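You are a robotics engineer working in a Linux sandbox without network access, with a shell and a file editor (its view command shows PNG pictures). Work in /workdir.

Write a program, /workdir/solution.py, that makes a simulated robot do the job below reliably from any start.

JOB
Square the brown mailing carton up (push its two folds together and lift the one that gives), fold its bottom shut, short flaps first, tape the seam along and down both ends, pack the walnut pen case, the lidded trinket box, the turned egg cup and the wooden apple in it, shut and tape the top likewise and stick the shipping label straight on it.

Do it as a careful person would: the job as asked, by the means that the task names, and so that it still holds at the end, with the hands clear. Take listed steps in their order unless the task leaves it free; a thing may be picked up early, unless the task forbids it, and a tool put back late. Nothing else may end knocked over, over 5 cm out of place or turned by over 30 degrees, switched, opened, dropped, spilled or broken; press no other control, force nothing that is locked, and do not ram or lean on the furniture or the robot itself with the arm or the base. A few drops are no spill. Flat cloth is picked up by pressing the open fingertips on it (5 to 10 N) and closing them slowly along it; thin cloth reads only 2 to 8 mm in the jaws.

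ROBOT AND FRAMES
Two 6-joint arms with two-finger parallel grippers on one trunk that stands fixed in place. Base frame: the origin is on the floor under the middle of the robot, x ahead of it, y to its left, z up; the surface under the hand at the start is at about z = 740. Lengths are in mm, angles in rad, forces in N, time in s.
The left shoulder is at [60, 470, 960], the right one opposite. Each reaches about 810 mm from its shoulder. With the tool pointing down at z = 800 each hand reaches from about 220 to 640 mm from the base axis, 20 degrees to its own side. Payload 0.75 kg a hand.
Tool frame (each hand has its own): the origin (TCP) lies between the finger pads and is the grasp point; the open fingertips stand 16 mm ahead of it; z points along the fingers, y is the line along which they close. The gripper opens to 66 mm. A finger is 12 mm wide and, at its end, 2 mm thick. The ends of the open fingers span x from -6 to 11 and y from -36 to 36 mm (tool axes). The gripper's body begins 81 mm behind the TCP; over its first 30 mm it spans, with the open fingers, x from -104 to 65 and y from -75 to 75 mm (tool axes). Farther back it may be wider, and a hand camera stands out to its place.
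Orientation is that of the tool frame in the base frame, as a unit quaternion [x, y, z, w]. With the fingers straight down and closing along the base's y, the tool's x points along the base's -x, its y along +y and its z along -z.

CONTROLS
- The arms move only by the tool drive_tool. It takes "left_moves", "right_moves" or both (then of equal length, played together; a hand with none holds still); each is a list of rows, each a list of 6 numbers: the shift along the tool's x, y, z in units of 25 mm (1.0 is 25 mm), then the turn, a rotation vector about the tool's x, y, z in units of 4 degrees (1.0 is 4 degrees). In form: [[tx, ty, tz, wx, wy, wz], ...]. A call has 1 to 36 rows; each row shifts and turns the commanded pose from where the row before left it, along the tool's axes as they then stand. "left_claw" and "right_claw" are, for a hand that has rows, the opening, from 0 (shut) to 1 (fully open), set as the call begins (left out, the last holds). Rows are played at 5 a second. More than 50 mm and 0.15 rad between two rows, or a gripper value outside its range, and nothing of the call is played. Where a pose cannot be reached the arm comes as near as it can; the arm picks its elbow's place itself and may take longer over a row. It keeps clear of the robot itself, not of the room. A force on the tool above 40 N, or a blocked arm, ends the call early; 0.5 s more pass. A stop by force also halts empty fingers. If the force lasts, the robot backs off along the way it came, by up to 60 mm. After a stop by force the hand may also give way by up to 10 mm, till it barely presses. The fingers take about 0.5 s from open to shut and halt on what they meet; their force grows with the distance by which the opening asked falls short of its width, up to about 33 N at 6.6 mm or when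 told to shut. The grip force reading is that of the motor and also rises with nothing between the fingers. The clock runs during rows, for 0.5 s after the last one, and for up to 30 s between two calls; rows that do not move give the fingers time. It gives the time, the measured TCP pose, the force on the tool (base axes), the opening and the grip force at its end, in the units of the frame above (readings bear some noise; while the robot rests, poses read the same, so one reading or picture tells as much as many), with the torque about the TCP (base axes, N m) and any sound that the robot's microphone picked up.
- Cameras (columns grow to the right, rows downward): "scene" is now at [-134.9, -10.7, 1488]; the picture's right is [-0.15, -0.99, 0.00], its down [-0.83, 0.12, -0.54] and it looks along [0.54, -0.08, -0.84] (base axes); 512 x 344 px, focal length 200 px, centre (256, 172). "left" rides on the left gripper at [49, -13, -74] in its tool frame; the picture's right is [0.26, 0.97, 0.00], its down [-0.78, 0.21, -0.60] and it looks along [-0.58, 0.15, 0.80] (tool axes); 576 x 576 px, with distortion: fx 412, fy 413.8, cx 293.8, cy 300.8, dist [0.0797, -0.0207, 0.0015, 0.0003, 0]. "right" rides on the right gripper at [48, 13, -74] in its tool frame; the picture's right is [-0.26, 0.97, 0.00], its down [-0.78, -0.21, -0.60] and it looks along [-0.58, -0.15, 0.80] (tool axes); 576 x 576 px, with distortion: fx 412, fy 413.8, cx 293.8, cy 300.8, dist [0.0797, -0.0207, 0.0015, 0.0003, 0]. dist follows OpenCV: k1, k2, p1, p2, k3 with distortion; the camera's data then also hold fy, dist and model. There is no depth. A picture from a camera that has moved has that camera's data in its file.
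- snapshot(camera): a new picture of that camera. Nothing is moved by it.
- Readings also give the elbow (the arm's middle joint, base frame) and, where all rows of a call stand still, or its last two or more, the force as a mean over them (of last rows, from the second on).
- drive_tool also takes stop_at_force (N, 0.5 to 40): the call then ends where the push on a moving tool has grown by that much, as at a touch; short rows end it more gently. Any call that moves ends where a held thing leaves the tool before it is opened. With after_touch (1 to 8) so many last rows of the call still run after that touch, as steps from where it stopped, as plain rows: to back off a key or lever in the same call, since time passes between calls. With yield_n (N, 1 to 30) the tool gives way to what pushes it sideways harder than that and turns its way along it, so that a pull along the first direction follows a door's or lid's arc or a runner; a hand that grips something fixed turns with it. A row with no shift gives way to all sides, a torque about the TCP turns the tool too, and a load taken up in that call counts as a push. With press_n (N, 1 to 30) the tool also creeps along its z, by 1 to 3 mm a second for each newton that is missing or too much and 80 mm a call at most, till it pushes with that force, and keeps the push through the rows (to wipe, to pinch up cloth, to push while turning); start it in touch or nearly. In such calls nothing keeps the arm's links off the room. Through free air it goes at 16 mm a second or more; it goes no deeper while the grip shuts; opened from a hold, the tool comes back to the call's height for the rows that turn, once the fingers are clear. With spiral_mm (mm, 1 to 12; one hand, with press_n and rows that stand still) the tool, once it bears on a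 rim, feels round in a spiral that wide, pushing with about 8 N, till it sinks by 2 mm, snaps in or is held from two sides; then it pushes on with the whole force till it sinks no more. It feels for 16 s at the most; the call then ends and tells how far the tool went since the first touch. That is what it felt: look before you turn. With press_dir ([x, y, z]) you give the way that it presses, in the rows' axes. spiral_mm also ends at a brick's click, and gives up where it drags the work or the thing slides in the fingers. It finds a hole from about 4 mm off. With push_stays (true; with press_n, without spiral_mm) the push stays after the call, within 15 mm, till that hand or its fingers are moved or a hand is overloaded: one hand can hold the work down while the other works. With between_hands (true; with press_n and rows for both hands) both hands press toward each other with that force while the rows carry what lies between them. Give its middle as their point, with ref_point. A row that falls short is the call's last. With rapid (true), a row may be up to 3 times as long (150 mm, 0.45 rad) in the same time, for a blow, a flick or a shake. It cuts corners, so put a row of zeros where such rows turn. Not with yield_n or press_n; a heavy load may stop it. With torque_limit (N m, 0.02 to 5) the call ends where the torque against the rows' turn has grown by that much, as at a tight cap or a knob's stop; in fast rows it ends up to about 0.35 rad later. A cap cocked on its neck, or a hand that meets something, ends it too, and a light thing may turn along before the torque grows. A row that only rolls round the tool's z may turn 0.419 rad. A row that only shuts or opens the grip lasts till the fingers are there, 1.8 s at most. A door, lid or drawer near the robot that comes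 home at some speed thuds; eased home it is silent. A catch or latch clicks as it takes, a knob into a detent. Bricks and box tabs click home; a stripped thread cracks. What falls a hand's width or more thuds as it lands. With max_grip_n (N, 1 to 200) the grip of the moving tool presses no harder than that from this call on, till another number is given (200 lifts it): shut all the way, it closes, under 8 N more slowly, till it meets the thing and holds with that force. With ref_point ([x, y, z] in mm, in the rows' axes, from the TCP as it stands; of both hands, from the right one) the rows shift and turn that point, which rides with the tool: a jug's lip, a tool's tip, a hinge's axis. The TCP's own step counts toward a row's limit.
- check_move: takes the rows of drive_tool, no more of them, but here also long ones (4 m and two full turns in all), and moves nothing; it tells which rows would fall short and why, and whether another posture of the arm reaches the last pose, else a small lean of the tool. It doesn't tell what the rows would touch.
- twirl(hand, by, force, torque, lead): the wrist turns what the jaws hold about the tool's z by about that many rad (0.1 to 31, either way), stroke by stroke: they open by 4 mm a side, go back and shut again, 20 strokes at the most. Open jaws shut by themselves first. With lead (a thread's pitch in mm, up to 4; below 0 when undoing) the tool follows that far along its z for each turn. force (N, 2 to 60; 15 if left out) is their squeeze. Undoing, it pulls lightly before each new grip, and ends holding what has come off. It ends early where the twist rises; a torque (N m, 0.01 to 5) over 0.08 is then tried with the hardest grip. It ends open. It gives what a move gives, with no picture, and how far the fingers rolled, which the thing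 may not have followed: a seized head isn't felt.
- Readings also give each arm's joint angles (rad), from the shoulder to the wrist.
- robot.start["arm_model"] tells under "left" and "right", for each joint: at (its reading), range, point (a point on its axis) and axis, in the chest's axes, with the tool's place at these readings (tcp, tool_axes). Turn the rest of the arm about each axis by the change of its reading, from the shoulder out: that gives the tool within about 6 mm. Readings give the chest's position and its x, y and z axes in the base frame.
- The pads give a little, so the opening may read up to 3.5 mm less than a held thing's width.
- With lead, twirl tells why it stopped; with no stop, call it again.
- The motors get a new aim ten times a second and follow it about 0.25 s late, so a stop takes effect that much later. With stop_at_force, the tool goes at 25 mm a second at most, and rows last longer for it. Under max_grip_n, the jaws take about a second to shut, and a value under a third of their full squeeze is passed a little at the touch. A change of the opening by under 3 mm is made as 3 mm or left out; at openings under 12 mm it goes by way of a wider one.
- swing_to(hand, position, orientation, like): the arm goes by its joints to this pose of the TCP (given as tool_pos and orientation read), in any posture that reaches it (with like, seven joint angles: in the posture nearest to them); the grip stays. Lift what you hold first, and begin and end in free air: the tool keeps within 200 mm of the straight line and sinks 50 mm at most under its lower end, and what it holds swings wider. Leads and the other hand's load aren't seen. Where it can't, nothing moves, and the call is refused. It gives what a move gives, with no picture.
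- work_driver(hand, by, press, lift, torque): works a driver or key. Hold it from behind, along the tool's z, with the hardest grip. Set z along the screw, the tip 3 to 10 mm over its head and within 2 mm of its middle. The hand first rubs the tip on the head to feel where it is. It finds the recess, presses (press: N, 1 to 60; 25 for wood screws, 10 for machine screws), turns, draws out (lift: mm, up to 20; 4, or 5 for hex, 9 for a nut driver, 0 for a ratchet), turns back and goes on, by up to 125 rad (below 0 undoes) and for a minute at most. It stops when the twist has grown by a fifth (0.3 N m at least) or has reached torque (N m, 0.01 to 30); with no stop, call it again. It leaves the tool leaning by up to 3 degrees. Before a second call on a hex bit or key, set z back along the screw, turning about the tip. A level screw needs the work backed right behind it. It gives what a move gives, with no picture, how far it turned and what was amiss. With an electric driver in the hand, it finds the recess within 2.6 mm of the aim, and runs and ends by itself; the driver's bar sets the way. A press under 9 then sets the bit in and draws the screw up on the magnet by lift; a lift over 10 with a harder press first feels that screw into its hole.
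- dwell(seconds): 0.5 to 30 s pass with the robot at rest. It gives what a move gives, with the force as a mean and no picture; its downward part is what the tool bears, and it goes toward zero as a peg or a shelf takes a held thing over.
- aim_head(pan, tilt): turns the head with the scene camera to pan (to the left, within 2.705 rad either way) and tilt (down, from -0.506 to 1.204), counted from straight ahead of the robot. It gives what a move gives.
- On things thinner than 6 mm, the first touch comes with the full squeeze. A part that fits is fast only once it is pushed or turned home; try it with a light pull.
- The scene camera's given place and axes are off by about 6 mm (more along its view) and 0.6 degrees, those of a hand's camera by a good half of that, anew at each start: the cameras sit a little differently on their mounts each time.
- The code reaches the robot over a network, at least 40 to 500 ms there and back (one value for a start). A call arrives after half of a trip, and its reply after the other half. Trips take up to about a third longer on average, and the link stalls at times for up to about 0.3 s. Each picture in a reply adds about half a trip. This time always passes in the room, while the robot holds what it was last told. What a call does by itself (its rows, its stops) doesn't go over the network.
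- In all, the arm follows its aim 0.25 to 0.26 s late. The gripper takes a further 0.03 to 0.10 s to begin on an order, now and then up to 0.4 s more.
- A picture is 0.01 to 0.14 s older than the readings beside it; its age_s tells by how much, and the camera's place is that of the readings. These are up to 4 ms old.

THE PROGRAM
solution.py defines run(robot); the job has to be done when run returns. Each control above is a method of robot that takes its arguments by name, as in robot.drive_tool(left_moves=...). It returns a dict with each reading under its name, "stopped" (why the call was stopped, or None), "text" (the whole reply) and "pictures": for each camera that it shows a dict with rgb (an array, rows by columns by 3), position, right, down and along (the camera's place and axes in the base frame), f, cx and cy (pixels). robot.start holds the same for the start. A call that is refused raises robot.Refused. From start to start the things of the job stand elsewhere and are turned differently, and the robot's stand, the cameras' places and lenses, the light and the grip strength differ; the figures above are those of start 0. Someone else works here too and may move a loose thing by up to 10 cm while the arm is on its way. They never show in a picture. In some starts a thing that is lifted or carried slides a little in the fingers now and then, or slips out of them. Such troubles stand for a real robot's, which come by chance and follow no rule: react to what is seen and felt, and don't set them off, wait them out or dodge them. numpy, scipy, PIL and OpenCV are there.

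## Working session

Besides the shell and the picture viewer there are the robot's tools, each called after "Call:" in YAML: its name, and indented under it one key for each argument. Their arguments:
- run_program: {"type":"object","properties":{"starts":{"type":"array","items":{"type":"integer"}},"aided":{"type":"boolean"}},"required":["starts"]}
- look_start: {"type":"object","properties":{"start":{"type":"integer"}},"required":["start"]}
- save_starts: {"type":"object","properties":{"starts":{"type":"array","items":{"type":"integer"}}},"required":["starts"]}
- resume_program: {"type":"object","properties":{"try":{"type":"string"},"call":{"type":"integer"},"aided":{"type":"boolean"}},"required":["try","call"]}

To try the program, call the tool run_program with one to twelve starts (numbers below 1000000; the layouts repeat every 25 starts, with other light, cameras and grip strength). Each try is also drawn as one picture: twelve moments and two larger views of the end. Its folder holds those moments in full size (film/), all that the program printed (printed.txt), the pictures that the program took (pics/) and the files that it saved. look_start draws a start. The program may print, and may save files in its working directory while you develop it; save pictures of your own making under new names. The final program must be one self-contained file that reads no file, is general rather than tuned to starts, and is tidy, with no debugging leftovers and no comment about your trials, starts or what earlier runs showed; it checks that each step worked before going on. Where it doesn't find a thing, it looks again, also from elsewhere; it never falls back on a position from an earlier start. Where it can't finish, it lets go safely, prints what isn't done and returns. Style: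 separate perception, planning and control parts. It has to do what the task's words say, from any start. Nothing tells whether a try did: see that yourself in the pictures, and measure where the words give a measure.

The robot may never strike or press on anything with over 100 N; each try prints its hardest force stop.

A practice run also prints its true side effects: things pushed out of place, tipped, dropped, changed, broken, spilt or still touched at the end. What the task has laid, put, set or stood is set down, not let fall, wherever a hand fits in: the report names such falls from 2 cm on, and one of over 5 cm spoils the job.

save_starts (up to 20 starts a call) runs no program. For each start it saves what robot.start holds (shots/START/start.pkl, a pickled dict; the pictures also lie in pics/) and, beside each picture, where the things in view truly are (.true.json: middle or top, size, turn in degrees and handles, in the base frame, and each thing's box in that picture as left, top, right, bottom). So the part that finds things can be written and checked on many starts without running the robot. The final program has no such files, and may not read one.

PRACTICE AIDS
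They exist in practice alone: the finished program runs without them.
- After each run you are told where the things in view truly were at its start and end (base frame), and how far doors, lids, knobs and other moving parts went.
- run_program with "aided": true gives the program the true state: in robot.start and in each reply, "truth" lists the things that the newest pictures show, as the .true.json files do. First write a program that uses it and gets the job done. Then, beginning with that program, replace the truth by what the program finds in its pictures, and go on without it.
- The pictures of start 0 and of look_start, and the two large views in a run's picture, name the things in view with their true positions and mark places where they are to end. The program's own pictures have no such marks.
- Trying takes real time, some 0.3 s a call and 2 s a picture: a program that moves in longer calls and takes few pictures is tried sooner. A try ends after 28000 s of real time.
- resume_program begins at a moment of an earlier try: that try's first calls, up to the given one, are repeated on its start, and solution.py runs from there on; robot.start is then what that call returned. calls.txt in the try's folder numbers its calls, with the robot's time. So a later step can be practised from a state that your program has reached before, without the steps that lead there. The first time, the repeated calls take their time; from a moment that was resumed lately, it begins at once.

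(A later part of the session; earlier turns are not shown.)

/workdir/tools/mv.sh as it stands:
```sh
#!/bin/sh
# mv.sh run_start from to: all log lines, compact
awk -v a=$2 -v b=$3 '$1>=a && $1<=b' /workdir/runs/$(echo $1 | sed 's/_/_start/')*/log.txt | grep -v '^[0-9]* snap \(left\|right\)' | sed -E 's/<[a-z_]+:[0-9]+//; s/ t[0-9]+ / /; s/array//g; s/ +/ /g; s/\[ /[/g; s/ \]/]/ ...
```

Call:
run_program:
  starts: [0,2,4,5,6,8,10,11]
  aided: true

```text
start 0: the program ran to its end; ended at 391 s after 215 calls; force stops 0; side effects: none; picture: runs/066_start0/film.png
truly, at the start (base frame, mm): walnut pen case middle [636.0, -228.0, 753.0], turned 27.0 degrees; brown mailing carton inside top [409.0, -170.0, 813.0], turned -115.0 degrees; lidded trinket box middle [300.0, 0.0, 761.0], turned -50.0 degrees; turned egg cup middle [515.0, -1.0, 761.0], turned 166.0 degrees; wooden apple middle [427.0, 49.0, 760.0], turned -76.0 degrees; shipping label middle [596.0, 50.0, 815.0], turned -96.0 degrees; brown mailing carton left bottom flap middle [389.0, -123.0, 748.0], turned to 0.0 degrees (shut 90.0, open 0.0); brown mailing carton front bottom flap middle [371.0, -153.0, 742.0], turned to 0.0 degrees (shut 90.0, open 0.0); brown mailing carton back bottom flap middle [312.0, -280.0, 751.0], turned to 0.0 degrees (shut 90.0, open 0.0); brown mailing carton back wall middle [390.0, -316.0, 751.0], turned to 178.0 degrees (shut 90.0, open 0.0); brown mailing carton left wall middle [464.0, -157.0, 748.0], turned to 2.0 degrees (shut 90.0, open 0.0); label feeder middle [629.0, 46.0, 777.0], turned -96.0 degrees; brown mailing carton back top flap middle [468.0, -353.0, 751.0], turned to 0.0 degrees (shut 90.0, open 0.0); brown mailing carton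 front top flap middle [527.0, -226.0, 742.0], turned to 0.0 degrees (shut 90.0, open 0.0); brown mailing carton left top flap middle [539.0, -192.0, 748.0], turned to 0.0 degrees (shut 90.0, open 0.0)
truly, at the end (base frame, mm): brown mailing carton middle [427.0, -91.0, 742.0], turned -90.0 degrees; walnut pen case middle [396.0, -661.0, 753.0], turned -29.0 degrees; brown mailing carton inside top [382.0, -91.0, 813.0], turned -90.0 degrees; lidded trinket box middle [278.0, -459.0, 761.0], turned -36.0 degrees; turned egg cup middle [278.0, -560.0, 761.0], turned -44.0 degrees; wooden apple middle [335.0, -519.0, 760.0], turned -166.0 degrees; shipping label middle [596.0, 50.0, 815.0], turned -96.0 degrees
truly, parts that move: brown mailing carton left bottom flap turns from 90 (shut) to 0 (open) degrees: 0 at the start, 0 to 0 on the way, -0 at the end; brown mailing carton front bottom flap turns from 90 (shut) to 0 (open) degrees: 0 at the start, 0 to 0.5 on the way, 0.5 at the end; brown mailing carton back bottom flap turns from 90 (shut) to 0 (open) degrees: 0 at the start, 0 to 0 on the way, 0 at the end; brown mailing carton back wall turns from 90 (shut) to 0 (open) degrees: 178 at the start, 88.8 to 178 on the way, 146.4 at the end; brown mailing carton left wall turns from 90 (shut) to 0 (open) degrees: 2 at the start, 2 to 91.2 on the way, 33.6 at the end; brown mailing carton back top flap turns from 90 (shut) to 0 (open) degrees: 0 at the start, 0 to 0 on the way, 0 at the end; brown mailing carton front top flap turns from 90 (shut) to 0 (open) degrees: 0 at the start, 0 to 0.4 on the way, 0.4 at the end; brown mailing carton left top flap turns from 90 (shut) to 0 (open) degrees: 0 at the start, 0 to 0 on the way, 0 at the end
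Trouble with the step 'square the carton up': there is no room or reach to lift the right fold.
failed at call 212
Trouble with the step 'square the carton up': there is no room or reach to lift the right fold.
failed at call 215
ended at call 215

start 2: the program ran to its end; ended at 902 s after 534 calls; force stops 0; side effects: order carton back top is still touched; order carton front top is still touched; picture: runs/066_start2/film.png
truly, at the start (base frame, mm): brown mailing carton middle [427.0, -62.0, 742.0], turned -106.0 degrees; walnut pen case middle [642.0, -150.0, 753.0], turned -83.0 degrees; brown mailing carton inside top [384.0, -50.0, 813.0], turned -106.0 degrees; lidded trinket box middle [454.0, 193.0, 761.0], turned 31.0 degrees; turned egg cup middle [445.0, 114.0, 761.0], turned 172.0 degrees; wooden apple middle [282.0, 46.0, 760.0], turned -121.0 degrees; shipping label middle [599.0, 88.0, 815.0], turned -76.0 degrees; brown mailing carton back bottom flap middle [305.0, -172.0, 751.0], turned to 0.0 degrees (shut 90.0, open 0.0); brown mailing carton back wall middle [388.0, -197.0, 751.0], turned to 178.0 degrees (shut 90.0, open 0.0); brown mailing carton front bottom flap middle [344.0, -38.0, 742.0], turned to 0.0 degrees (shut 90.0, open 0.0); brown mailing carton left bottom flap middle [358.0, -6.0, 748.0], turned to 0.0 degrees (shut 90.0, open 0.0); brown mailing carton left wall middle [437.0, -29.0, 748.0], turned to 2.0 degrees (shut 90.0, open 0.0); brown mailing carton back top flap middle [471.0, -221.0, 751.0], turned to 0.0 degrees (shut 90.0, open 0.0); brown mailing carton front top flap middle [510.0, -87.0, 742.0], turned to 0.0 degrees (shut 90.0, open 0.0); brown mailing carton left top flap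 middle [516.0, -52.0, 748.0], turned to 0.0 degrees (shut 90.0, open 0.0); label feeder middle [631.0, 96.0, 777.0], turned -76.0 degrees
truly, at the end (base frame, mm): brown mailing carton middle [397.0, -63.0, 792.0], turned -41.0 degrees; walnut pen case middle [642.0, -150.0, 753.0], turned -83.0 degrees; brown mailing carton inside top [350.0, -117.0, 748.0], turned -41.0 degrees; lidded trinket box middle [298.0, -601.0, 761.0], turned 77.0 degrees; turned egg cup middle [278.0, -483.0, 761.0], turned -7.0 degrees; wooden apple middle [559.0, -440.0, 760.0], turned -106.0 degrees; shipping label middle [599.0, 88.0, 815.0], turned -76.0 degrees; brown mailing carton back top flap middle [280.0, -196.0, 829.0], turned to -112.9 degrees (shut 90.0, open 0.0); brown mailing carton front top flap middle [418.0, -39.0, 827.0], turned to -116.8 degrees (shut 90.0, open 0.0); brown mailing carton back wall middle [302.0, -171.0, 792.0], turned to 90.1 degrees (shut 90.0, open 0.0); brown mailing carton front bottom flap middle [373.0, -90.0, 742.0], turned to 90.1 degrees (shut 90.0, open 0.0); brown mailing carton back bottom flap middle [326.0, -144.0, 742.0], turned to 90.1 degrees (shut 90.0, open 0.0); brown mailing carton left top flap middle [269.0, -47.0, 875.0], turned to -0.0 degrees (shut 90.0, open 0.0); brown mailing carton left wall middle [269.0, -47.0, 792.0], turned to 89.9 degrees (shut 90.0, open 0.0); brown mailing carton left bottom flap middle [296.0, -70.0, 745.0], turned to 89.7 degrees (shut 90.0, open 0.0); brown mailing carton right bottom flap middle [403.0, -164.0, 745.0], turned to 89.7 degrees (shut 90.0, open 0.0)
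truly, parts that move: brown mailing carton back bottom flap turns from 90 (shut) to 0 (open) degrees: 0 at the start, -2 to 90.3 on the way, 90.1 at the end; brown mailing carton back wall turns from 90 (shut) to 0 (open) degrees: 178 at the start, 45 to 178 on the way, 90.1 at the end; brown mailing carton front bottom flap turns from 90 (shut) to 0 (open) degrees: 0 at the start, -2.1 to 90.3 on the way, 90.1 at the end; brown mailing carton left bottom flap turns from 90 (shut) to 0 (open) degrees: 0 at the start, 0 to 95.1 on the way, 89.7 at the end; brown mailing carton left wall turns from 90 (shut) to 0 (open) degrees: 2 at the start, 2 to 135 on the way, 89.9 at the end; brown mailing carton back top flap turns from 90 (shut) to 0 (open) degrees: 0 at the start, -114.2 to 5.4 on the way, -112.9 at the end; brown mailing carton front top flap turns from 90 (shut) to 0 (open) degrees: 0 at the start, -116.8 to 5.2 on the way, -116.8 at the end; brown mailing carton left top flap turns from 90 (shut) to 0 (open) degrees: 0 at the start, 0 to 0 on the way, -0 at the end
Trouble with the step 'spread the flaps': a move fell short.
failed at call 504
Trouble with the step 'spread the flaps': it found no way there; nothing moved.
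failed at call 534
ended at call 534

start 4: the program ran to its end; ended at 327 s after 171 calls; force stops 0; side effects: order carton is still touched; picture: runs/066_start4/film.png
truly, at the start (base frame, mm): brown mailing carton middle [405.0, -150.0, 742.0], turned -90.0 degrees; walnut pen case middle [667.0, -227.0, 753.0], turned -71.0 degrees; brown mailing carton inside top [360.0, -150.0, 813.0], turned -90.0 degrees; lidded trinket box middle [514.0, 12.0, 761.0], turned -66.0 degrees; turned egg cup middle [420.0, 12.0, 761.0], turned 89.0 degrees; wooden apple middle [360.0, 170.0, 760.0], turned -154.0 degrees; shipping label middle [598.0, 80.0, 815.0], turned -90.0 degrees; brown mailing carton front bottom flap middle [319.0, -150.0, 742.0], turned to 0.0 degrees (shut 90.0, open 0.0); brown mailing carton back bottom flap middle [319.0, -290.0, 751.0], turned to 0.0 degrees (shut 90.0, open 0.0); brown mailing carton back wall middle [405.0, -290.0, 751.0], turned to 178.0 degrees (shut 90.0, open 0.0); brown mailing carton left bottom flap middle [323.0, -115.0, 748.0], turned to 0.0 degrees (shut 90.0, open 0.0); brown mailing carton left wall middle [405.0, -115.0, 748.0], turned to 2.0 degrees (shut 90.0, open 0.0); brown mailing carton front top flap middle [491.0, -150.0, 742.0], turned to 0.0 degrees (shut 90.0, open 0.0); brown mailing carton back top flap middle [491.0, -290.0, 751.0], turned to 0.0 degrees (shut 90.0, open 0.0); brown mailing carton left top flap middle [487.0, -115.0, 748.0], turned to 0.0 degrees (shut 90.0, open 0.0); red tape gun middle [434.0, -526.0, 769.0], turned 10.0 degrees
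truly, at the end (base frame, mm): brown mailing carton middle [407.0, -148.0, 743.0], turned -89.0 degrees; walnut pen case middle [667.0, -227.0, 753.0], turned -71.0 degrees; brown mailing carton inside top [361.0, -149.0, 814.0], turned -89.0 degrees; lidded trinket box middle [568.0, -440.0, 761.0], turned 174.0 degrees; turned egg cup middle [271.0, -439.0, 761.0], turned -61.0 degrees; wooden apple middle [297.0, 160.0, 760.0], turned 63.0 degrees; shipping label middle [598.0, 80.0, 815.0], turned -90.0 degrees; brown mailing carton right wall middle [409.0, -323.0, 745.0], turned to 2.0 degrees (shut 90.0, open 0.0); brown mailing carton left wall middle [406.0, -113.0, 749.0], turned to 2.0 degrees (shut 90.0, open 0.0); brown mailing carton left bottom flap middle [324.0, -114.0, 748.0], turned to -0.4 degrees (shut 90.0, open 0.0); brown mailing carton right bottom flap middle [327.0, -324.0, 744.0], turned to 0.6 degrees (shut 90.0, open 0.0); brown mailing carton back wall middle [409.0, -288.0, 751.0], turned to 178.0 degrees (shut 90.0, open 0.0); brown mailing carton right top flap middle [492.0, -322.0, 746.0], turned to -0.0 degrees (shut 90.0, open 0.0); brown mailing carton front bottom flap middle [320.0, -149.0, 742.0], turned to 0.9 degrees (shut 90.0, open 0.0); red tape gun middle [434.0, -526.0, 769.0], turned 10.0 degrees; brown mailing carton back bottom flap middle [322.0, -289.0, 750.0], turned to -0.2 degrees (shut 90.0, open 0.0)
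truly, parts that move: brown mailing carton front bottom flap turns from 90 (shut) to 0 (open) degrees: 0 at the start, 0 to 0.9 on the way, 0.9 at the end; brown mailing carton back bottom flap turns from 90 (shut) to 0 (open) degrees: 0 at the start, -0.2 to 0 on the way, -0.2 at the end; brown mailing carton back wall turns from 90 (shut) to 0 (open) degrees: 178 at the start, 178 to 178 on the way, 178 at the end; brown mailing carton left bottom flap turns from 90 (shut) to 0 (open) degrees: 0 at the start, -0.4 to 0 on the way, -0.4 at the end; brown mailing carton left wall turns from 90 (shut) to 0 (open) degrees: 2 at the start, 2 to 2 on the way, 2 at the end; brown mailing carton front top flap turns from 90 (shut) to 0 (open) degrees: 0 at the start, 0 to 0 on the way, 0 at the end; brown mailing carton back top flap turns from 90 (shut) to 0 (open) degrees: 0 at the start, 0 to 0 on the way, 0 at the end; brown mailing carton left top flap turns from 90 (shut) to 0 (open) degrees: 0 at the start, 0 to 0 on the way, 0 at the end
Trouble with the step 'make room': the move was stopped (stopped in row 1 (right hand): the held thing left the tool; the commanded pose is now the measured one).
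failed at call 89
Trouble with the step 'square the carton up': the move was stopped (stopped in row 1 (right hand): the arm was blocked; the commanded pose is now the measured one).
failed at call 171
ended at call 171

start 5: the program ran to its end; ended at 93 s after 51 calls; force stops 0; side effects: none; picture: runs/066_start5/film.png
truly, at the start (base frame, mm): brown mailing carton middle [401.0, -196.0, 742.0], turned -92.0 degrees; walnut pen case middle [604.0, -166.0, 753.0], turned 149.0 degrees; brown mailing carton inside top [356.0, -195.0, 813.0], turned -92.0 degrees; lidded trinket box middle [313.0, 18.0, 761.0], turned -132.0 degrees; turned egg cup middle [569.0, 111.0, 761.0], turned -31.0 degrees; wooden apple middle [409.0, 2.0, 760.0], turned -87.0 degrees; shipping label middle [560.0, 2.0, 815.0], turned -90.0 degrees; brown mailing carton back wall middle [396.0, -336.0, 751.0], turned to 178.0 degrees (shut 90.0, open 0.0); brown mailing carton back top flap middle [483.0, -338.0, 751.0], turned to 0.0 degrees (shut 90.0, open 0.0); brown mailing carton back bottom flap middle [310.0, -333.0, 751.0], turned to 0.0 degrees (shut 90.0, open 0.0); brown mailing carton left bottom flap middle [319.0, -158.0, 748.0], turned to 0.0 degrees (shut 90.0, open 0.0); brown mailing carton left wall middle [402.0, -161.0, 748.0], turned to 2.0 degrees (shut 90.0, open 0.0); brown mailing carton front top flap middle [487.0, -198.0, 742.0], turned to 0.0 degrees (shut 90.0, open 0.0); label feeder middle [593.0, 3.0, 777.0], turned -90.0 degrees; red tape gun middle [382.0, -587.0, 769.0], turned 12.0 degrees; brown mailing carton front bottom flap middle [314.0, -193.0, 742.0], turned to 0.0 degrees (shut 90.0, open 0.0)
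truly, at the end (base frame, mm): brown mailing carton middle [401.0, -196.0, 742.0], turned -92.0 degrees; walnut pen case middle [604.0, -166.0, 753.0], turned 149.0 degrees; brown mailing carton inside top [356.0, -195.0, 813.0], turned -92.0 degrees; lidded trinket box middle [313.0, 18.0, 761.0], turned -132.0 degrees; turned egg cup middle [569.0, 111.0, 761.0], turned -31.0 degrees; wooden apple middle [409.0, 2.0, 760.0], turned -87.0 degrees; shipping label middle [560.0, 2.0, 815.0], turned -90.0 degrees; red tape gun middle [382.0, -587.0, 769.0], turned 12.0 degrees
truly, parts that move: brown mailing carton back wall turns from 90 (shut) to 0 (open) degrees: 178 at the start, 178 to 178 on the way, 178 at the end; brown mailing carton back top flap turns from 90 (shut) to 0 (open) degrees: 0 at the start, 0 to 0 on the way, 0 at the end; brown mailing carton back bottom flap turns from 90 (shut) to 0 (open) degrees: 0 at the start, 0 to 0 on the way, 0 at the end; brown mailing carton left bottom flap turns from 90 (shut) to 0 (open) degrees: 0 at the start, 0 to 0 on the way, 0 at the end; brown mailing carton left wall turns from 90 (shut) to 0 (open) degrees: 2 at the start, 2 to 2 on the way, 2 at the end; brown mailing carton front top flap turns from 90 (shut) to 0 (open) degrees: 0 at the start, 0 to 0 on the way, 0 at the end; brown mailing carton front bottom flap turns from 90 (shut) to 0 (open) degrees: 0 at the start, 0 to 0 on the way, 0 at the end; brown mailing carton left top flap turns from 90 (shut) to 0 (open) degrees: 0 at the start, 0 to 0 on the way, 0 at the end
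Trouble with the step 'make room': there is no place to square the carton up.
failed at call 47
Trouble with the step 'make room': there is no place to square the carton up.
failed at call 51
ended at call 51

start 6: the program ran to its end; ended at 453 s after 255 calls; force stops 1, the hardest at 40 N; side effects: none; picture: runs/066_start6/film.png
truly, at the start (base frame, mm): brown mailing carton middle [405.0, -150.0, 742.0], turned -90.0 degrees; walnut pen case middle [634.0, -157.0, 753.0], turned -132.0 degrees; brown mailing carton inside top [360.0, -150.0, 813.0], turned -90.0 degrees; lidded trinket box middle [290.0, 33.0, 761.0], turned 28.0 degrees; turned egg cup middle [325.0, 128.0, 761.0], turned 39.0 degrees; wooden apple middle [458.0, 154.0, 760.0], turned 101.0 degrees; shipping label middle [598.0, 80.0, 815.0], turned -90.0 degrees; brown mailing carton back top flap middle [491.0, -290.0, 751.0], turned to 0.0 degrees (shut 90.0, open 0.0); brown mailing carton back wall middle [405.0, -290.0, 751.0], turned to 178.0 degrees (shut 90.0, open 0.0); brown mailing carton back bottom flap middle [319.0, -290.0, 751.0], turned to 0.0 degrees (shut 90.0, open 0.0); brown mailing carton front top flap middle [491.0, -150.0, 742.0], turned to 0.0 degrees (shut 90.0, open 0.0); brown mailing carton left top flap middle [487.0, -115.0, 748.0], turned to 0.0 degrees (shut 90.0, open 0.0); brown mailing carton left wall middle [405.0, -115.0, 748.0], turned to 2.0 degrees (shut 90.0, open 0.0); brown mailing carton front bottom flap middle [319.0, -150.0, 742.0], turned to 0.0 degrees (shut 90.0, open 0.0); brown mailing carton left bottom flap middle [323.0, -115.0, 748.0], turned to 0.0 degrees (shut 90.0, open 0.0); red tape gun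 middle [434.0, -526.0, 769.0], turned 10.0 degrees
truly, at the end (base frame, mm): brown mailing carton middle [389.0, 269.0, 742.0], turned 93.0 degrees; walnut pen case middle [634.0, -157.0, 753.0], turned -132.0 degrees; lidded trinket box middle [279.0, -437.0, 761.0], turned 58.0 degrees; turned egg cup middle [555.0, -438.0, 761.0], turned -171.0 degrees; wooden apple middle [279.0, -639.0, 760.0], turned 116.0 degrees; shipping label middle [598.0, 80.0, 815.0], turned -90.0 degrees; brown mailing carton back top flap middle [300.0, 312.0, 877.0], turned to 0.3 degrees (shut 90.0, open 0.0); brown mailing carton back wall middle [386.0, 317.0, 877.0], turned to 110.3 degrees (shut 90.0, open 0.0); brown mailing carton back bottom flap middle [466.0, 321.0, 897.0], turned to -34.6 degrees (shut 90.0, open 0.0); brown mailing carton right top flap middle [299.0, 394.0, 809.0], turned to 1.1 degrees (shut 90.0, open 0.0); brown mailing carton right bottom flap middle [462.0, 390.0, 814.0], turned to 24.0 degrees (shut 90.0, open 0.0); brown mailing carton left top flap middle [310.0, 182.0, 810.0], turned to 0.2 degrees (shut 90.0, open 0.0); brown mailing carton left wall middle [393.0, 186.0, 810.0], turned to 69.7 degrees (shut 90.0, open 0.0); brown mailing carton left bottom flap middle [475.0, 190.0, 810.0], turned to -0.7 degrees (shut 90.0, open 0.0); red tape gun middle [434.0, -526.0, 769.0], turned 10.0 degrees
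truly, parts that move: brown mailing carton back top flap turns from 90 (shut) to 0 (open) degrees: 0 at the start, -0.3 to 0.5 on the way, 0.3 at the end; brown mailing carton back wall turns from 90 (shut) to 0 (open) degrees: 178 at the start, 45 to 178 on the way, 110.3 at the end; brown mailing carton back bottom flap turns from 90 (shut) to 0 (open) degrees: 0 at the start, -47.4 to 0.1 on the way, -34.6 at the end; brown mailing carton front top flap turns from 90 (shut) to 0 (open) degrees: 0 at the start, 0 to 0.3 on the way, 0.2 at the end; brown mailing carton left top flap turns from 90 (shut) to 0 (open) degrees: 0 at the start, 0 to 0.2 on the way, 0.2 at the end; brown mailing carton left wall turns from 90 (shut) to 0 (open) degrees: 2 at the start, 2 to 135 on the way, 69.7 at the end; brown mailing carton front bottom flap turns from 90 (shut) to 0 (open) degrees: 0 at the start, -7.9 to 0.6 on the way, -1.5 at the end; brown mailing carton left bottom flap turns from 90 (shut) to 0 (open) degrees: 0 at the start, -3.2 to 15.8 on the way, -0.7 at the end
Trouble with the step 'fold the bottom shut': the move was stopped (stopped in row 1 (right hand): the force on the tool passed its limit at 40 N (the readings are from after the stop); the commanded pose is now the measured one).
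failed at call 243
Trouble with the step 'fold the bottom shut': the carton isn't as it should be.
failed at call 255
ended at call 255

start 8: the program ran to its end; ended at 752 s after 412 calls; force stops 0; side effects: order carton back bottom is still touched; order carton front bottom is still touched; tape gun is still touched; picture: runs/066_start8/film.png
truly, at the start (base frame, mm): brown mailing carton middle [381.0, -166.0, 742.0], turned -73.0 degrees; walnut pen case middle [608.0, -129.0, 753.0], turned -177.0 degrees; brown mailing carton inside top [338.0, -179.0, 813.0], turned -73.0 degrees; lidded trinket box middle [348.0, 94.0, 761.0], turned 77.0 degrees; turned egg cup middle [297.0, 12.0, 761.0], turned -122.0 degrees; wooden apple middle [465.0, 20.0, 760.0], turned 117.0 degrees; shipping label middle [610.0, 31.0, 815.0], turned -84.0 degrees; brown mailing carton back bottom flap middle [338.0, -325.0, 751.0], turned to 0.0 degrees (shut 90.0, open 0.0); brown mailing carton front bottom flap middle [298.0, -191.0, 742.0], turned to 0.0 degrees (shut 90.0, open 0.0); brown mailing carton back wall middle [421.0, -300.0, 751.0], turned to 178.0 degrees (shut 90.0, open 0.0); brown mailing carton left bottom flap middle [292.0, -156.0, 748.0], turned to 0.0 degrees (shut 90.0, open 0.0); brown mailing carton left wall middle [371.0, -132.0, 748.0], turned to 2.0 degrees (shut 90.0, open 0.0); brown mailing carton left top flap middle [450.0, -109.0, 748.0], turned to 0.0 degrees (shut 90.0, open 0.0); brown mailing carton back top flap middle [504.0, -275.0, 751.0], turned to 0.0 degrees (shut 90.0, open 0.0); brown mailing carton front top flap middle [464.0, -141.0, 742.0], turned to 0.0 degrees (shut 90.0, open 0.0);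 label feeder middle [643.0, 34.0, 777.0], turned -84.0 degrees
truly, at the end (base frame, mm): brown mailing carton middle [296.0, -143.0, 862.0], turned -44.0 degrees; walnut pen case middle [615.0, -402.0, 753.0], turned -144.0 degrees; brown mailing carton inside top [345.0, -91.0, 906.0], turned -44.0 degrees; lidded trinket box middle [293.0, -482.0, 761.0], turned -73.0 degrees; turned egg cup middle [311.0, -599.0, 761.0], turned -62.0 degrees; wooden apple middle [469.0, -602.0, 760.0], turned 117.0 degrees; shipping label middle [610.0, 31.0, 815.0], turned -84.0 degrees; brown mailing carton left bottom flap middle [294.0, -42.0, 908.0], turned to 90.0 degrees (shut 90.0, open 0.0); red tape gun middle [546.0, -281.0, 931.0], turned 134.0 degrees; brown mailing carton left wall middle [268.0, -17.0, 861.0], turned to 90.0 degrees (shut 90.0, open 0.0); brown mailing carton front bottom flap middle [320.0, -117.0, 912.0], turned to 90.3 degrees (shut 90.0, open 0.0); brown mailing carton back bottom flap middle [370.0, -65.0, 912.0], turned to 90.3 degrees (shut 90.0, open 0.0); brown mailing carton back wall middle [395.0, -39.0, 862.0], turned to 90.0 degrees (shut 90.0, open 0.0); brown mailing carton right bottom flap middle [397.0, -140.0, 908.0], turned to 90.0 degrees (shut 90.0, open 0.0); brown mailing carton left top flap middle [268.0, -17.0, 779.0], turned to -0.0 degrees (shut 90.0, open 0.0); brown mailing carton front top flap middle [296.0, -142.0, 775.0], turned to 1.5 degrees (shut 90.0, open 0.0)
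truly, parts that move: brown mailing carton back bottom flap turns from 90 (shut) to 0 (open) degrees: 0 at the start, 0 to 90.3 on the way, 90.3 at the end; brown mailing carton front bottom flap turns from 90 (shut) to 0 (open) degrees: 0 at the start, 0 to 90.3 on the way, 90.3 at the end; brown mailing carton back wall turns from 90 (shut) to 0 (open) degrees: 178 at the start, 45 to 178 on the way, 90 at the end; brown mailing carton left bottom flap turns from 90 (shut) to 0 (open) degrees: 0 at the start, 0 to 97.7 on the way, 90 at the end; brown mailing carton left wall turns from 90 (shut) to 0 (open) degrees: 2 at the start, 2 to 135 on the way, 90 at the end; brown mailing carton left top flap turns from 90 (shut) to 0 (open) degrees: 0 at the start, 0 to 0 on the way, -0 at the end; brown mailing carton back top flap turns from 90 (shut) to 0 (open) degrees: 0 at the start, -0.2 to 4.5 on the way, 0.3 at the end; brown mailing carton front top flap turns from 90 (shut) to 0 (open) degrees: 0 at the start, -0.1 to 6.9 on the way, 1.5 at the end
Trouble with the step 'make room': the fingers missed the apple.
failed at call 79
Trouble with the step 'tape the bottom': the tape doesn't catch.
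failed at call 412
ended at call 412

start 10: the program ran to its end; ended at 287 s after 180 calls; force stops 0; side effects: order carton is still touched; picture: runs/066_start10/film.png
truly, at the start (base frame, mm): walnut pen case middle [657.0, -160.0, 753.0], turned -100.0 degrees; brown mailing carton inside top [329.0, -156.0, 813.0], turned -80.0 degrees; lidded trinket box middle [325.0, 135.0, 761.0], turned -115.0 degrees; turned egg cup middle [635.0, 125.0, 761.0], turned -127.0 degrees; wooden apple middle [493.0, 60.0, 760.0], turned 128.0 degrees; shipping label middle [589.0, 12.0, 815.0], turned -98.0 degrees; brown mailing carton back wall middle [397.0, -287.0, 751.0], turned to 178.0 degrees (shut 90.0, open 0.0); brown mailing carton back top flap middle [482.0, -272.0, 751.0], turned to 0.0 degrees (shut 90.0, open 0.0); brown mailing carton back bottom flap middle [312.0, -301.0, 751.0], turned to 0.0 degrees (shut 90.0, open 0.0); brown mailing carton left wall middle [368.0, -114.0, 748.0], turned to 2.0 degrees (shut 90.0, open 0.0); brown mailing carton front top flap middle [459.0, -134.0, 742.0], turned to 0.0 degrees (shut 90.0, open 0.0); brown mailing carton left top flap middle [449.0, -100.0, 748.0], turned to 0.0 degrees (shut 90.0, open 0.0); brown mailing carton front bottom flap middle [288.0, -163.0, 742.0], turned to 0.0 degrees (shut 90.0, open 0.0); brown mailing carton left bottom flap middle [286.0, -128.0, 748.0], turned to 0.0 degrees (shut 90.0, open 0.0); red tape gun middle [454.0, -483.0, 769.0], turned 19.0 degrees; vane hub middle [650.0, 565.0, 753.0], turned -90.0 degrees
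truly, at the end (base frame, mm): brown mailing carton middle [369.0, -53.0, 784.0], turned -82.0 degrees; walnut pen case middle [657.0, -160.0, 753.0], turned -100.0 degrees; brown mailing carton inside top [327.0, -72.0, 854.0], turned -82.0 degrees; lidded trinket box middle [325.0, -456.0, 761.0], turned -100.0 degrees; turned egg cup middle [635.0, 125.0, 761.0], turned -127.0 degrees; shipping label middle [589.0, 12.0, 815.0], turned -98.0 degrees; brown mailing carton left wall middle [365.0, -20.0, 797.0], turned to 2.0 degrees (shut 90.0, open 0.0); brown mailing carton left bottom flap middle [283.0, -31.0, 797.0], turned to -0.3 degrees (shut 90.0, open 0.0); brown mailing carton right wall middle [392.0, -224.0, 753.0], turned to 2.0 degrees (shut 90.0, open 0.0); brown mailing carton front bottom flap middle [284.0, -64.0, 784.0], turned to 0.7 degrees (shut 90.0, open 0.0); brown mailing carton left top flap middle [447.0, -9.0, 797.0], turned to 0.3 degrees (shut 90.0, open 0.0); brown mailing carton back wall middle [388.0, -190.0, 766.0], turned to 178.0 degrees (shut 90.0, open 0.0); brown mailing carton right bottom flap middle [311.0, -234.0, 753.0], turned to 0.6 degrees (shut 90.0, open 0.0); brown mailing carton right top flap middle [474.0, -212.0, 753.0], turned to 0.1 degrees (shut 90.0, open 0.0); brown mailing carton front top flap middle [455.0, -41.0, 784.0], turned to 0.2 degrees (shut 90.0, open 0.0); brown mailing carton back bottom flap middle [302.0, -202.0, 766.0], turned to -0.2 degrees (shut 90.0, open 0.0)
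truly, parts that move: brown mailing carton back wall turns from 90 (shut) to 0 (open) degrees: 178 at the start, 167.4 to 178 on the way, 178 at the end; brown mailing carton back top flap turns from 90 (shut) to 0 (open) degrees: 0 at the start, 0 to 0.1 on the way, 0.1 at the end; brown mailing carton back bottom flap turns from 90 (shut) to 0 (open) degrees: 0 at the start, -0.2 to 0.1 on the way, -0.2 at the end; brown mailing carton left wall turns from 90 (shut) to 0 (open) degrees: 2 at the start, 2 to 12.6 on the way, 2 at the end; brown mailing carton front top flap turns from 90 (shut) to 0 (open) degrees: 0 at the start, 0 to 0.2 on the way, 0.2 at the end; brown mailing carton left top flap turns from 90 (shut) to 0 (open) degrees: 0 at the start, 0 to 0.3 on the way, 0.3 at the end; brown mailing carton front bottom flap turns from 90 (shut) to 0 (open) degrees: 0 at the start, 0 to 0.7 on the way, 0.7 at the end; brown mailing carton left bottom flap turns from 90 (shut) to 0 (open) degrees: 0 at the start, -0.3 to 0.2 on the way, -0.3 at the end
Trouble with the step 'square the carton up': the carton isn't as it should be.
failed at call 139
Trouble with the step 'square the carton up': the carton isn't as it should be.
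failed at call 180
ended at call 180

start 11: the program ran to its end; ended at 183 s after 90 calls; force stops 0; side effects: trinket box is still touched; picture: runs/066_start11/film.png
truly, at the start (base frame, mm): walnut pen case middle [630.0, -247.0, 753.0], turned -169.0 degrees; brown mailing carton inside top [368.0, -306.0, 813.0], turned -71.0 degrees; lidded trinket box middle [427.0, -101.0, 761.0], turned -133.0 degrees; turned egg cup middle [299.0, -24.0, 761.0], turned 43.0 degrees; wooden apple middle [432.0, 25.0, 760.0], turned -91.0 degrees; shipping label middle [574.0, -9.0, 815.0], turned -86.0 degrees; brown mailing carton back bottom flap middle [375.0, -452.0, 751.0], turned to 0.0 degrees (shut 90.0, open 0.0); brown mailing carton back wall middle [457.0, -423.0, 751.0], turned to 178.0 degrees (shut 90.0, open 0.0); brown mailing carton front bottom flap middle [329.0, -320.0, 742.0], turned to 0.0 degrees (shut 90.0, open 0.0); brown mailing carton left bottom flap middle [321.0, -286.0, 748.0], turned to 0.0 degrees (shut 90.0, open 0.0); brown mailing carton back top flap middle [538.0, -395.0, 751.0], turned to 0.0 degrees (shut 90.0, open 0.0); brown mailing carton left wall middle [398.0, -258.0, 748.0], turned to 2.0 degrees (shut 90.0, open 0.0); brown mailing carton front top flap middle [492.0, -263.0, 742.0], turned to 0.0 degrees (shut 90.0, open 0.0); brown mailing carton left top flap middle [476.0, -231.0, 748.0], turned to 0.0 degrees (shut 90.0, open 0.0); vane hub middle [650.0, 465.0, 753.0], turned -90.0 degrees; red tape gun middle [482.0, -658.0, 769.0], turned 11.0 degrees
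truly, at the end (base frame, mm): walnut pen case middle [630.0, -247.0, 753.0], turned -169.0 degrees; brown mailing carton inside top [368.0, -306.0, 813.0], turned -71.0 degrees; lidded trinket box middle [284.0, -518.0, 767.0], turned -132.0 degrees; turned egg cup middle [299.0, -24.0, 761.0], turned 43.0 degrees; wooden apple middle [432.0, 25.0, 760.0], turned -91.0 degrees; shipping label middle [574.0, -9.0, 815.0], turned -86.0 degrees; brown mailing carton back bottom flap middle [375.0, -452.0, 751.0], turned to 0.0 degrees (shut 90.0, open 0.0); brown mailing carton back wall middle [457.0, -423.0, 751.0], turned to 178.0 degrees (shut 90.0, open 0.0); brown mailing carton front bottom flap middle [329.0, -320.0, 742.0], turned to 0.0 degrees (shut 90.0, open 0.0); brown mailing carton left bottom flap middle [321.0, -286.0, 748.0], turned to 0.0 degrees (shut 90.0, open 0.0); red tape gun middle [482.0, -658.0, 769.0], turned 11.0 degrees; label feeder middle [607.0, -6.0, 777.0], turned -86.0 degrees; brown mailing carton left wall middle [398.0, -258.0, 748.0], turned to 2.0 degrees (shut 90.0, open 0.0); brown mailing carton back top flap middle [538.0, -395.0, 751.0], turned to 0.0 degrees (shut 90.0, open 0.0); brown mailing carton left top flap middle [476.0, -231.0, 748.0], turned to 0.0 degrees (shut 90.0, open 0.0); three-armed yoke middle [615.0, 299.0, 751.0], turned 180.0 degrees
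truly, parts that move: brown mailing carton back bottom flap turns from 90 (shut) to 0 (open) degrees: 0 at the start, 0 to 0 on the way, 0 at the end; brown mailing carton back wall turns from 90 (shut) to 0 (open) degrees: 178 at the start, 178 to 178 on the way, 178 at the end; brown mailing carton front bottom flap turns from 90 (shut) to 0 (open) degrees: 0 at the start, 0 to 0 on the way, 0 at the end; brown mailing carton left bottom flap turns from 90 (shut) to 0 (open) degrees: 0 at the start, 0 to 0 on the way, 0 at the end; brown mailing carton back top flap turns from 90 (shut) to 0 (open) degrees: 0 at the start, 0 to 0 on the way, 0 at the end; brown mailing carton left wall turns from 90 (shut) to 0 (open) degrees: 2 at the start, 2 to 2 on the way, 2 at the end; brown mailing carton front top flap turns from 90 (shut) to 0 (open) degrees: 0 at the start, 0 to 0 on the way, 0 at the end; brown mailing carton left top flap turns from 90 (shut) to 0 (open) degrees: 0 at the start, 0 to 0 on the way, 0 at the end
Trouble with the step 'make room': a move fell short.
failed at call 69
Trouble with the step 'let go': a move fell short.
Trouble with the step 'let go': a move fell short.
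Trouble with the step 'make room': there is no place to look from.
failed at call 90
ended at call 90
```

```bash
cd /workdir
tools/mv.sh 066_0 150 215 | cut -c1-170
```

```text
150 snap scene 
152 TRACK make_room:2732 [437 -250 745] yaw -88 lean 2 [0 0 0 0] err [1 0 -0] spread 0 yaw -0 0s
153 snap scene 
153 SIGHT tape gun None True [530 -542] 10 err [-3 -1] -0 age 5 0s
153 SIGHT label None True [598 53] -7 err [3 -1] -1 age 0 0s
153 SIGHT trinket box None True [282 -459] 15 err [-1 -0] 0 age 0 0s
153 SIGHT apple None True [341 -521] 105 err [-0 -2] 0 age 0 0s
153 SIGHT pen case None True [399 -659] 151 err [-5 -0] -1 age 0 0s
153 SIGHT egg cup None True [280 -556] 0 err [-4 3] 0 age 0 0s
153 WORKPLACE ([(([414, -170]), -89)], []) 0s
153 WAY take the tape gun room 24 cost 6 right
153 WAY take the tape gun room 24 cost 6 right
153 WAY take the tape gun room 24 cost 6 right
153 WAY take the tape gun room 24 cost 6 right
154 snap scene 
156 TRACK slide:2330 [437 -250 745] yaw -88 lean 2 [0 0 0 0] err [1 0 -0] spread 0 yaw -0 0s
156 WAY slide the carton room 60 cost 0 right
157 begin:1961| r [432 -249 830] lag [1 -1 -3] F [0 0 2] gap 65
158 slide:2335| r [432 -249 769] lag [1 -0 -2] F [1 0 2] gap 65
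159 bear_down:1853| r [431 -250 767] lag [2 -0 -0] F [-2 -1 11] push [0 0 -10] gap 65
160 trace:1869| r [424 -248 768] lag [-1 3 -1] F [4 1 -1] push [1 0 -10] gap 65
161 trace:1869| r [411 -240 767] lag [0 0 -0] F [4 3 -1] push [0 1 -10] gap 65
162 trace:1869| r [410 -240 767] lag [1 0 -0] F [5 2 -1] push [1 1 -10] gap 65
163 trace:1869| r [409 -239 768] lag [2 -0 -1] F [2 0 -2] push [1 2 -10] gap 65
164 slide:2338| r [410 -238 769] lag [1 -1 -2] F [2 2 -3] push [-0 -0 -2] gap 65
165 slide:2339| r [412 -238 830] lag [-0 -2 -3] F [0 1 -3] gap 65
166 park:1979| r [312 -473 1184] lag [0 2 -1] F [0 0 -2] gap 65
167 snap scene 
169 TRACK make_room:2732 [431 -247 745] yaw -88 lean 2 [0 0 0 0] err [1 0 -0] spread 0 yaw -1 0s
170 snap scene 
170 SIGHT tape gun None True [529 -542] 11 err [-3 -0] -0 age 5 0s
170 SIGHT label None True [598 53] -7 err [3 -1] -1 age 0 0s
170 SIGHT trinket box None True [282 -460] 15 err [-1 -1] 0 age 0 0s
170 SIGHT apple None True [341 -521] 105 err [-0 -3] 0 age 0 0s
170 SIGHT pen case None True [398 -658] 150 err [-6 0] -1 age 0 0s
170 SIGHT egg cup None True [280 -556] 0 err [-5 3] 0 age 0 0s
170 WORKPLACE ([], []) 0s
170 WAY take the tape gun room 24 cost 6 right
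170 WAY take the tape gun room 24 cost 6 right
170 WAY take the tape gun room 24 cost 6 right
170 WAY take the tape gun room 24 cost 6 right
170 STEP 2 square the carton up t308
171 snap scene 
173 TRACK track_lean:2347 [431 -247 745] yaw -88 lean 2 [0 0 0 0] err [1 0 -0] spread 0 yaw -1 0s
173 WAY stop the left fold room 24 cost 0 left
173 WAY lift the right fold room 33 cost 0 right
174 begin:1961| l [394 -55 823] lag [-0 0 -0] F [-3 4 1] gap 0
175 begin:1961| r [427 -436 830] lag [0 -0 -3] F [1 -1 1] gap 65
176 snap scene bbf=0 btf=0 bw=178 fbf=0 ftf=0 lbf=0 ltf=0 lw=2
178 TRACK open_out:2360 [431 -247 745] yaw -87 lean 2 [0 0 0 0] err [-0 0 -0] spread 0 yaw -0 0s
178 WAY stop the left fold room 24 cost 0 left
178 WAY lift the right fold room 33 cost 0 right
179 begin:1961| l [393 -56 823] lag [-2 0 -0] F [4 -4 -2] gap 0
180 begin:1961| r [428 -435 830] lag [-0 -1 -2] F [-3 0 1] gap 65
181 open_out:2370| l [391 -57 768] lag [-0 1 -1] F [-1 1 1] gap 0| r [428 -433 775] lag [-0 -3 -3] F [2 0 0] gap 65
182 open_out:2371| l [391 -57 756] lag [-0 1 -1] F [-3 3 2] gap 0| r [428 -433 761] lag [0 -3 -2] F [2 1 2] gap 65
183 open_out:2372| l [392 -62 755] lag [-0 1 -0] F [-3 4 2] gap 0| r [428 -429 759] lag [0 -2 -2] F [-1 0 2] gap 65
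184 settle:1884| r [426 -429 757] lag [1 -2 -0] F [0 0 1] gap 65
185 settle:1884| r [428 -430 757] lag [0 -1 -0] F [0 0 2] gap 65
186 settle:1884| r [429 -431 757] lag [-0 -0 -0] F [1 0 6] gap 65
187 settle:1884| r [429 -431 757] lag [-1 -0 -0] F [-2 0 1] gap 65
188 open_out:2374| l [391 -63 753] lag [-0 1 1] F [0 1 8] push [-0 -0 -8] gap 0
189 raise_fold:2367| l [391 -63 753] lag [0 1 1] F [1 4 7] push [0 -4 -8] gap 0| r [430 -428 758] lag [-2 -0 -0] F [-1 -6 3] push [-0 6 -0] gap 65
190 raise_fold:2367| l [391 -63 753] lag [0 1 1] F [-2 12 8] push [0 -10 -8] gap 0| r [430 -428 758] lag [-2 -0 -0] F [0 -13 0] push [-0 13 -0] gap 65
191 raise_fold:2367| l [391 -63 753] lag [0 1 1] F [-2 13 6] push [0 -10 -8] gap 0| r [431 -426 772] lag [-3 -1 -3] F [1 -13 -2] push [-0 13 -0] gap 65
192 raise_fold:2367| l [391 -63 753] lag [0 1 1] F [-1 19 10] push [0 -21 -8] gap 0| r [432 -426 774] lag [-4 -1 -5] F [2 -23 -1] push [-1 24 -1] gap 65
193 raise_fold:2367| l [391 -63 753] lag [0 1 1] F [-3 17 9] push [0 -13 -8] gap 0| r [432 -424 789] lag [-4 -0 -4] F [2 -18 0] push [-0 15 -1] gap 65
194 raise_fold:2367| l [391 -63 753] lag [-0 1 1] F [-1 7 11] push [0 -6 -8] gap 0| r [432 -409 824] lag [-4 -1 -4] F [2 -6 0] push [-0 7 -1] gap 65
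195 raise_fold:2367| l [391 -62 753] lag [0 1 1] F [0 3 7] push [0 -4 -8] gap 0| r [429 -381 860] lag [-2 1 -5] F [0 -6 1] push [-0 4 -1] gap 65
196 raise_fold:2367| l [390 -57 752] lag [1 -1 0] F [2 -1 1] push [0 -2 -8] gap 0| r [423 -316 886] lag [0 -3 -4] F [1 -2 -2] push [-0 2 -1] gap 65
197 overfold:2401| r [423 -317 887] lag [0 -2 -1] F [-4 -4 0] push [-0 2 -3] gap 65
198 overfold:2402| r [419 -305 886] lag [3 -7 1] F [-5 -5 6] push [-0 3 -15] gap 65
199 overfold:2403| r [419 -291 886] lag [2 -1 3] F [-4 -5 6] push [-0 1 -15] gap 65
200 overfold:2404| l [392 -56 752] lag [-1 -2 -0] F [1 -2 -4] gap 0
201 overfold:2405| l [386 51 882] lag [-0 0 -1] F [2 -3 -2] gap 0
202 overfold:2406| r [419 -272 885] lag [2 -1 4] F [-3 -3 0] push [-0 0 -12] gap 65
203 overfold:2407| r [420 -246 885] lag [0 -1 -0] F [-2 -3 0] push [-0 0 -4] gap 65
204 overfold:2408| r [419 -176 840] lag [-0 1 -3] F [-4 -6 1] gap 65
206 overfold:2410| r [423 -334 954] lag [1 -1 -2] F [0 1 -2] gap 65
207 park:1979| l [331 331 1188] lag [1 -5 -0] F [1 0 -1] gap 0
208 claw:1887| l [331 332 1188] lag [1 -6 -0] F [0 -1 -2] gap 65
209 park:1979| r [313 -473 1186] lag [-0 2 -2] F [1 0 -3] gap 65
210 snap scene 
212 TRACK track_lean:2347 [430 -147 782] yaw -89 lean 33 [0 0 0 0] err [1 0 -0] spread 0 yaw 0 1s
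212 WAY stop the left fold room 24 cost 0 left
212 WAY lift the right fold there is no room or reach to lift the right fold
212 PRINT Trouble with the step 'square the carton up': there is no room or reach to lift the right fold.
212 at attempt:2769 > <lambda>:2707 > square_up:2419 > open_out:2356 > squaring:1360 > way:1325
212 PRINT failed at call 212
213 snap scene 
215 TRACK track_lean:2347 [430 -146 782] yaw -89 lean 33 [0 0 0 0] err [1 0 -0] spread 0 yaw 0 0s
215 WAY stop the left fold room 24 cost 0 left
215 WAY lift the right fold there is no room or reach to lift the right fold
215 PRINT Trouble with the step 'square the carton up': there is no room or reach to lift the right fold.
215 at attempt:2769 > <lambda>:2707 > square_up:2419 > open_out:2356 > squaring:1360 > way:1325
215 PRINT failed at call 215
215 PRINT ended at call 215
```

```bash
cd /workdir && cat src/44_poses.py
```

```text
# ======================================================================================
# Planning: where the tool stands against the things (angles in degrees)
# ======================================================================================

WORK = Pose([366, -75, TABLE], rz(-48 * DEG))                    # where both hands reach the carton
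TIPPED = Pose([390, -130, TABLE], rz(-68 * DEG) @ rx(-SQUARE))   # where it lies while it is turned over
PARKED = {"left": np.array([0.11, -0.22, 1.5, 0.62, 1.78, -1.48]),       # out of the way, watching the carton
          "right": np.array([-0.4, -0.26, 1.53, 0.57, 2.0, -1.85])}
SIGNS = (1, -1)
SPREAD = np.array([-68, 0, -68, 0])                              # the flaps while the carton is packed
UPRIGHT_GRIPS, ALL_GRIPS = (0, 8, 14, 20, 28), (0, 10, 20, 30, 40, 50)    # tilts of the tool

# The places in the carton, from its floor's middle. The gripper only fits in near the middle,
# so the last two items stand on the pen case.
SLOTS = {"pen case": (0, -9, 0), "trinket box": (0, 43, 0), "egg cup": (36, -9, 26), "apple": (-34, -9, 26)}


def open_carton():
    """The carton as it stands to be packed."""
    return Carton(WORK).folded(90).over().placed(WORK).resting()


def slot(carton, name):
    """An item's place in the carton, as a list of goals (cost, pose)."""
    return [(0, carton.pose @ Pose(np.add(SLOTS[name], FLOOR * Z)))]


def tip_at(point, R, x=3.8, y=0.0, z=FINGERTIP):
    """The tool pose with orientation R whose spot (x, y, z) lies at point."""
    return Pose(point - R @ [x, y, z], R)


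def edge_at(point, R, depth, sign=-1):
    """As tip_at, for the fingers' edge that faces sign * x, depth behind the tips."""
    return tip_at(point, R, 3.8 + sign * (4.6 + 0.36 * depth), z=FINGERTIP - depth)


def swung(place, by):
    """The flat carton's place once it has been turned by its right end."""
    return place.turned(by * Z, place(45 * X))


def stop_pose(place, lean, out=2, height=2):
    """The shut fingers on the table, as a stop for the left fold. They tilt away as the wall rises."""
    R = place.R @ ry(-np.interp(lean, [50, 76], [30, 41]) * DEG) @ axes(-Z, -Y)
    return tip_at(place([-LONG / 2 - 1 - out, -36, height]), R, y=-2)


def fold_pose(place, lean, over=None):
    """The open fingers' edges on the right fold, leaning over it by over."""
    over = np.interp(lean, [10, 60, 78], [10, -5, -10]) if over is None else over
    fold = [LONG / 2 + 1 + SHORT * np.cos(lean * DEG), -10, 4.3 + SHORT * np.sin(lean * DEG)]
    return edge_at(place(fold), place.R @ ry((20 - over) * DEG) @ axes(-Z, X), np.interp(lean, [2, 60], [7, 12]))


def tips_on_flap(carton, k, angle, spot, R, face=-1, y=0.0):
    """The fingertips on a flap's outer (face -1) or inner face, at spot (along, from the crease)."""
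    flap = carton.flap(k, 0, angle * DEG)
    normal = face * flap.R[:, 1]
    room = CARD / 2 + 4.6 * abs(normal @ R[:, 0]) + (0 if y else 2 * abs(normal @ R[:, 1]))
    return tip_at(flap([spot[0], 0, spot[1]]) + room * normal, R, y=y)


def flap_stroke(carton, k, along, stages, toward, y=0.0):
    """Poses that fold a flap in by its outer face, from stages (angle, distance from the crease,
    lean of the tool). toward is the way of the tool's x in the crease's frame."""
    return [tips_on_flap(carton, k, angle, (along, distance),
                         carton.hinge(k).R @ rx(lean * DEG) @ axes(-Z, toward), y=y)
            for angle, distance, lean in stages]


def flap_spread(carton, k, angle, along, most):
    """The shut fingers that push a flap out: their edge on its free edge, later their tips on its face."""
    R = carton.hinge(k).R @ rx(np.clip(20 - 0.45 * angle, 20, most) * DEG) @ axes(-Z, Y)
    if angle < -20 - most:
        return tips_on_flap(carton, k, angle, (along, 50), R, 1)
    return edge_at(carton.flap(k, 0, angle * DEG)([along, CARD / 2, FLAP]), R, 21)


def flap_pinch(carton, k, angle, spot, side, sign):
    """The tips on both faces of a flap, coming from its free edge (side 0) or its +x end (90)."""
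    z = ry(side * DEG) @ -Z
    return carton.flap(k, 0, angle * DEG) @ tip_at([spot[0], 0, spot[1]], axes(z, sign * np.cross(Y, z)))


def carry_path(carton, goal, lifts):
    """The carton's poses on its way to goal, its lowest corner lifts above the table meanwhile."""
    corners = carton.placed(Pose()).boxes().reshape(-1, 3)
    between = [carton.pose.toward(goal.pose, share) for share in np.linspace(0, 1, len(lifts))]
    return ([carton.pose] + [pose.shifted(Z * (TABLE + lift - pose(corners)[:, 2].min()))
                             for pose, lift in zip(between, lifts)] + [goal.pose])


def drawn_back(pose, stages, axis):
    """The pose drawn back and leant about its fingertips, for each of stages (distance, lean)."""
    return [pose.backed(back).turned(axis * lean * DEG, pose.backed(back)(FINGERTIP * Z)) for back, lean in stages]


GUN_GRIP = tip_at(np.array([-40, -17, 13]), axes(-Z, X))     # the tool in the gun's frame


def gun_lift(pose, pull, swerve):
    """The lying gun's poses as it is lifted. So that it doesn't twist in the fingers, it is first
    rolled up on edge on its nose, which meanwhile slides nearer by pull and swerves to the right."""
    nose, stages = Pose([150, -62, 0]), ((0, 0, 0), (8, 6, 0), (13, 30, 0.5), (18, 58, 1))
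    raised = [pose @ Pose(np.array([-pull, -swerve, 2]) * share) @ nose
              @ Pose(R=rz(-share * swerve / 190) @ ry(pitch * DEG) @ rx(roll * DEG)) @ nose.inverse()
              for pitch, roll, share in stages]
    return raised + [raised[-1].shifted(55 * Z)]


def roller_pose(carton, x, z, rise):
    """The gun's pose with its roller at (x, 0, z) of the carton, its handle rise above the carton's -x."""
    R = carton.pose.R @ ry(rise * DEG) @ axes(-Y, X)
    return Pose(carton.pose([x, 0, z]) - R @ ROLLER, R)


def label_pinch(pose, side, sign):
    """The tips on the end of the label that hangs over its feeder, coming from that side of it."""
    R = ry(28 * DEG) @ rz(side * DEG) @ axes(X, sign * Y)
    return pose @ tip_at(np.array([-30 - abs(side) / 15, 0, FEEDER_TOP]), R)


def label_descent(pose, side, sign):
    """The tool's poses that bring the label's far end down first, then the rest, to pose."""
    length, R = 80 + abs(side) / 15, ry(25 * DEG) @ rz(side * DEG) @ axes(X, sign * Y)
    return [pose @ tip_at(np.array([50 - length * np.cos(a), 0, 2 + length * np.sin(a)]), R)
            for a in np.linspace(40, 3 + abs(side) / 6, 5) * DEG]


def alike(pose, symmetry):
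    """The poses in which a thing stands just as in this one."""
    return [pose @ Pose(R=rz(a)) for a in np.arange(0, 2 * np.pi - 1e-6, symmetry or 15 * DEG)]


def grips(thing, tilts):
    """(cost, the tool's pose in the thing's frame) for the ways to hold an item, cheapest first."""
    options = [(0.12 * tilt + 0.12 * abs(along) + (sign < 0) * 0.1,
                tip_at(np.array([along, 0, thing.hold]), ry(sign * tilt * DEG) @ axes(-Z, X),
                       z=FINGERTIP - thing.depth))
               for tilt in tilts for sign in SIGNS[:1 + (tilt > 0)]
               for along in ((0, 25, -25) if thing.symmetry else (0,))]
    return sorted(options, key=lambda option: option[0])
```

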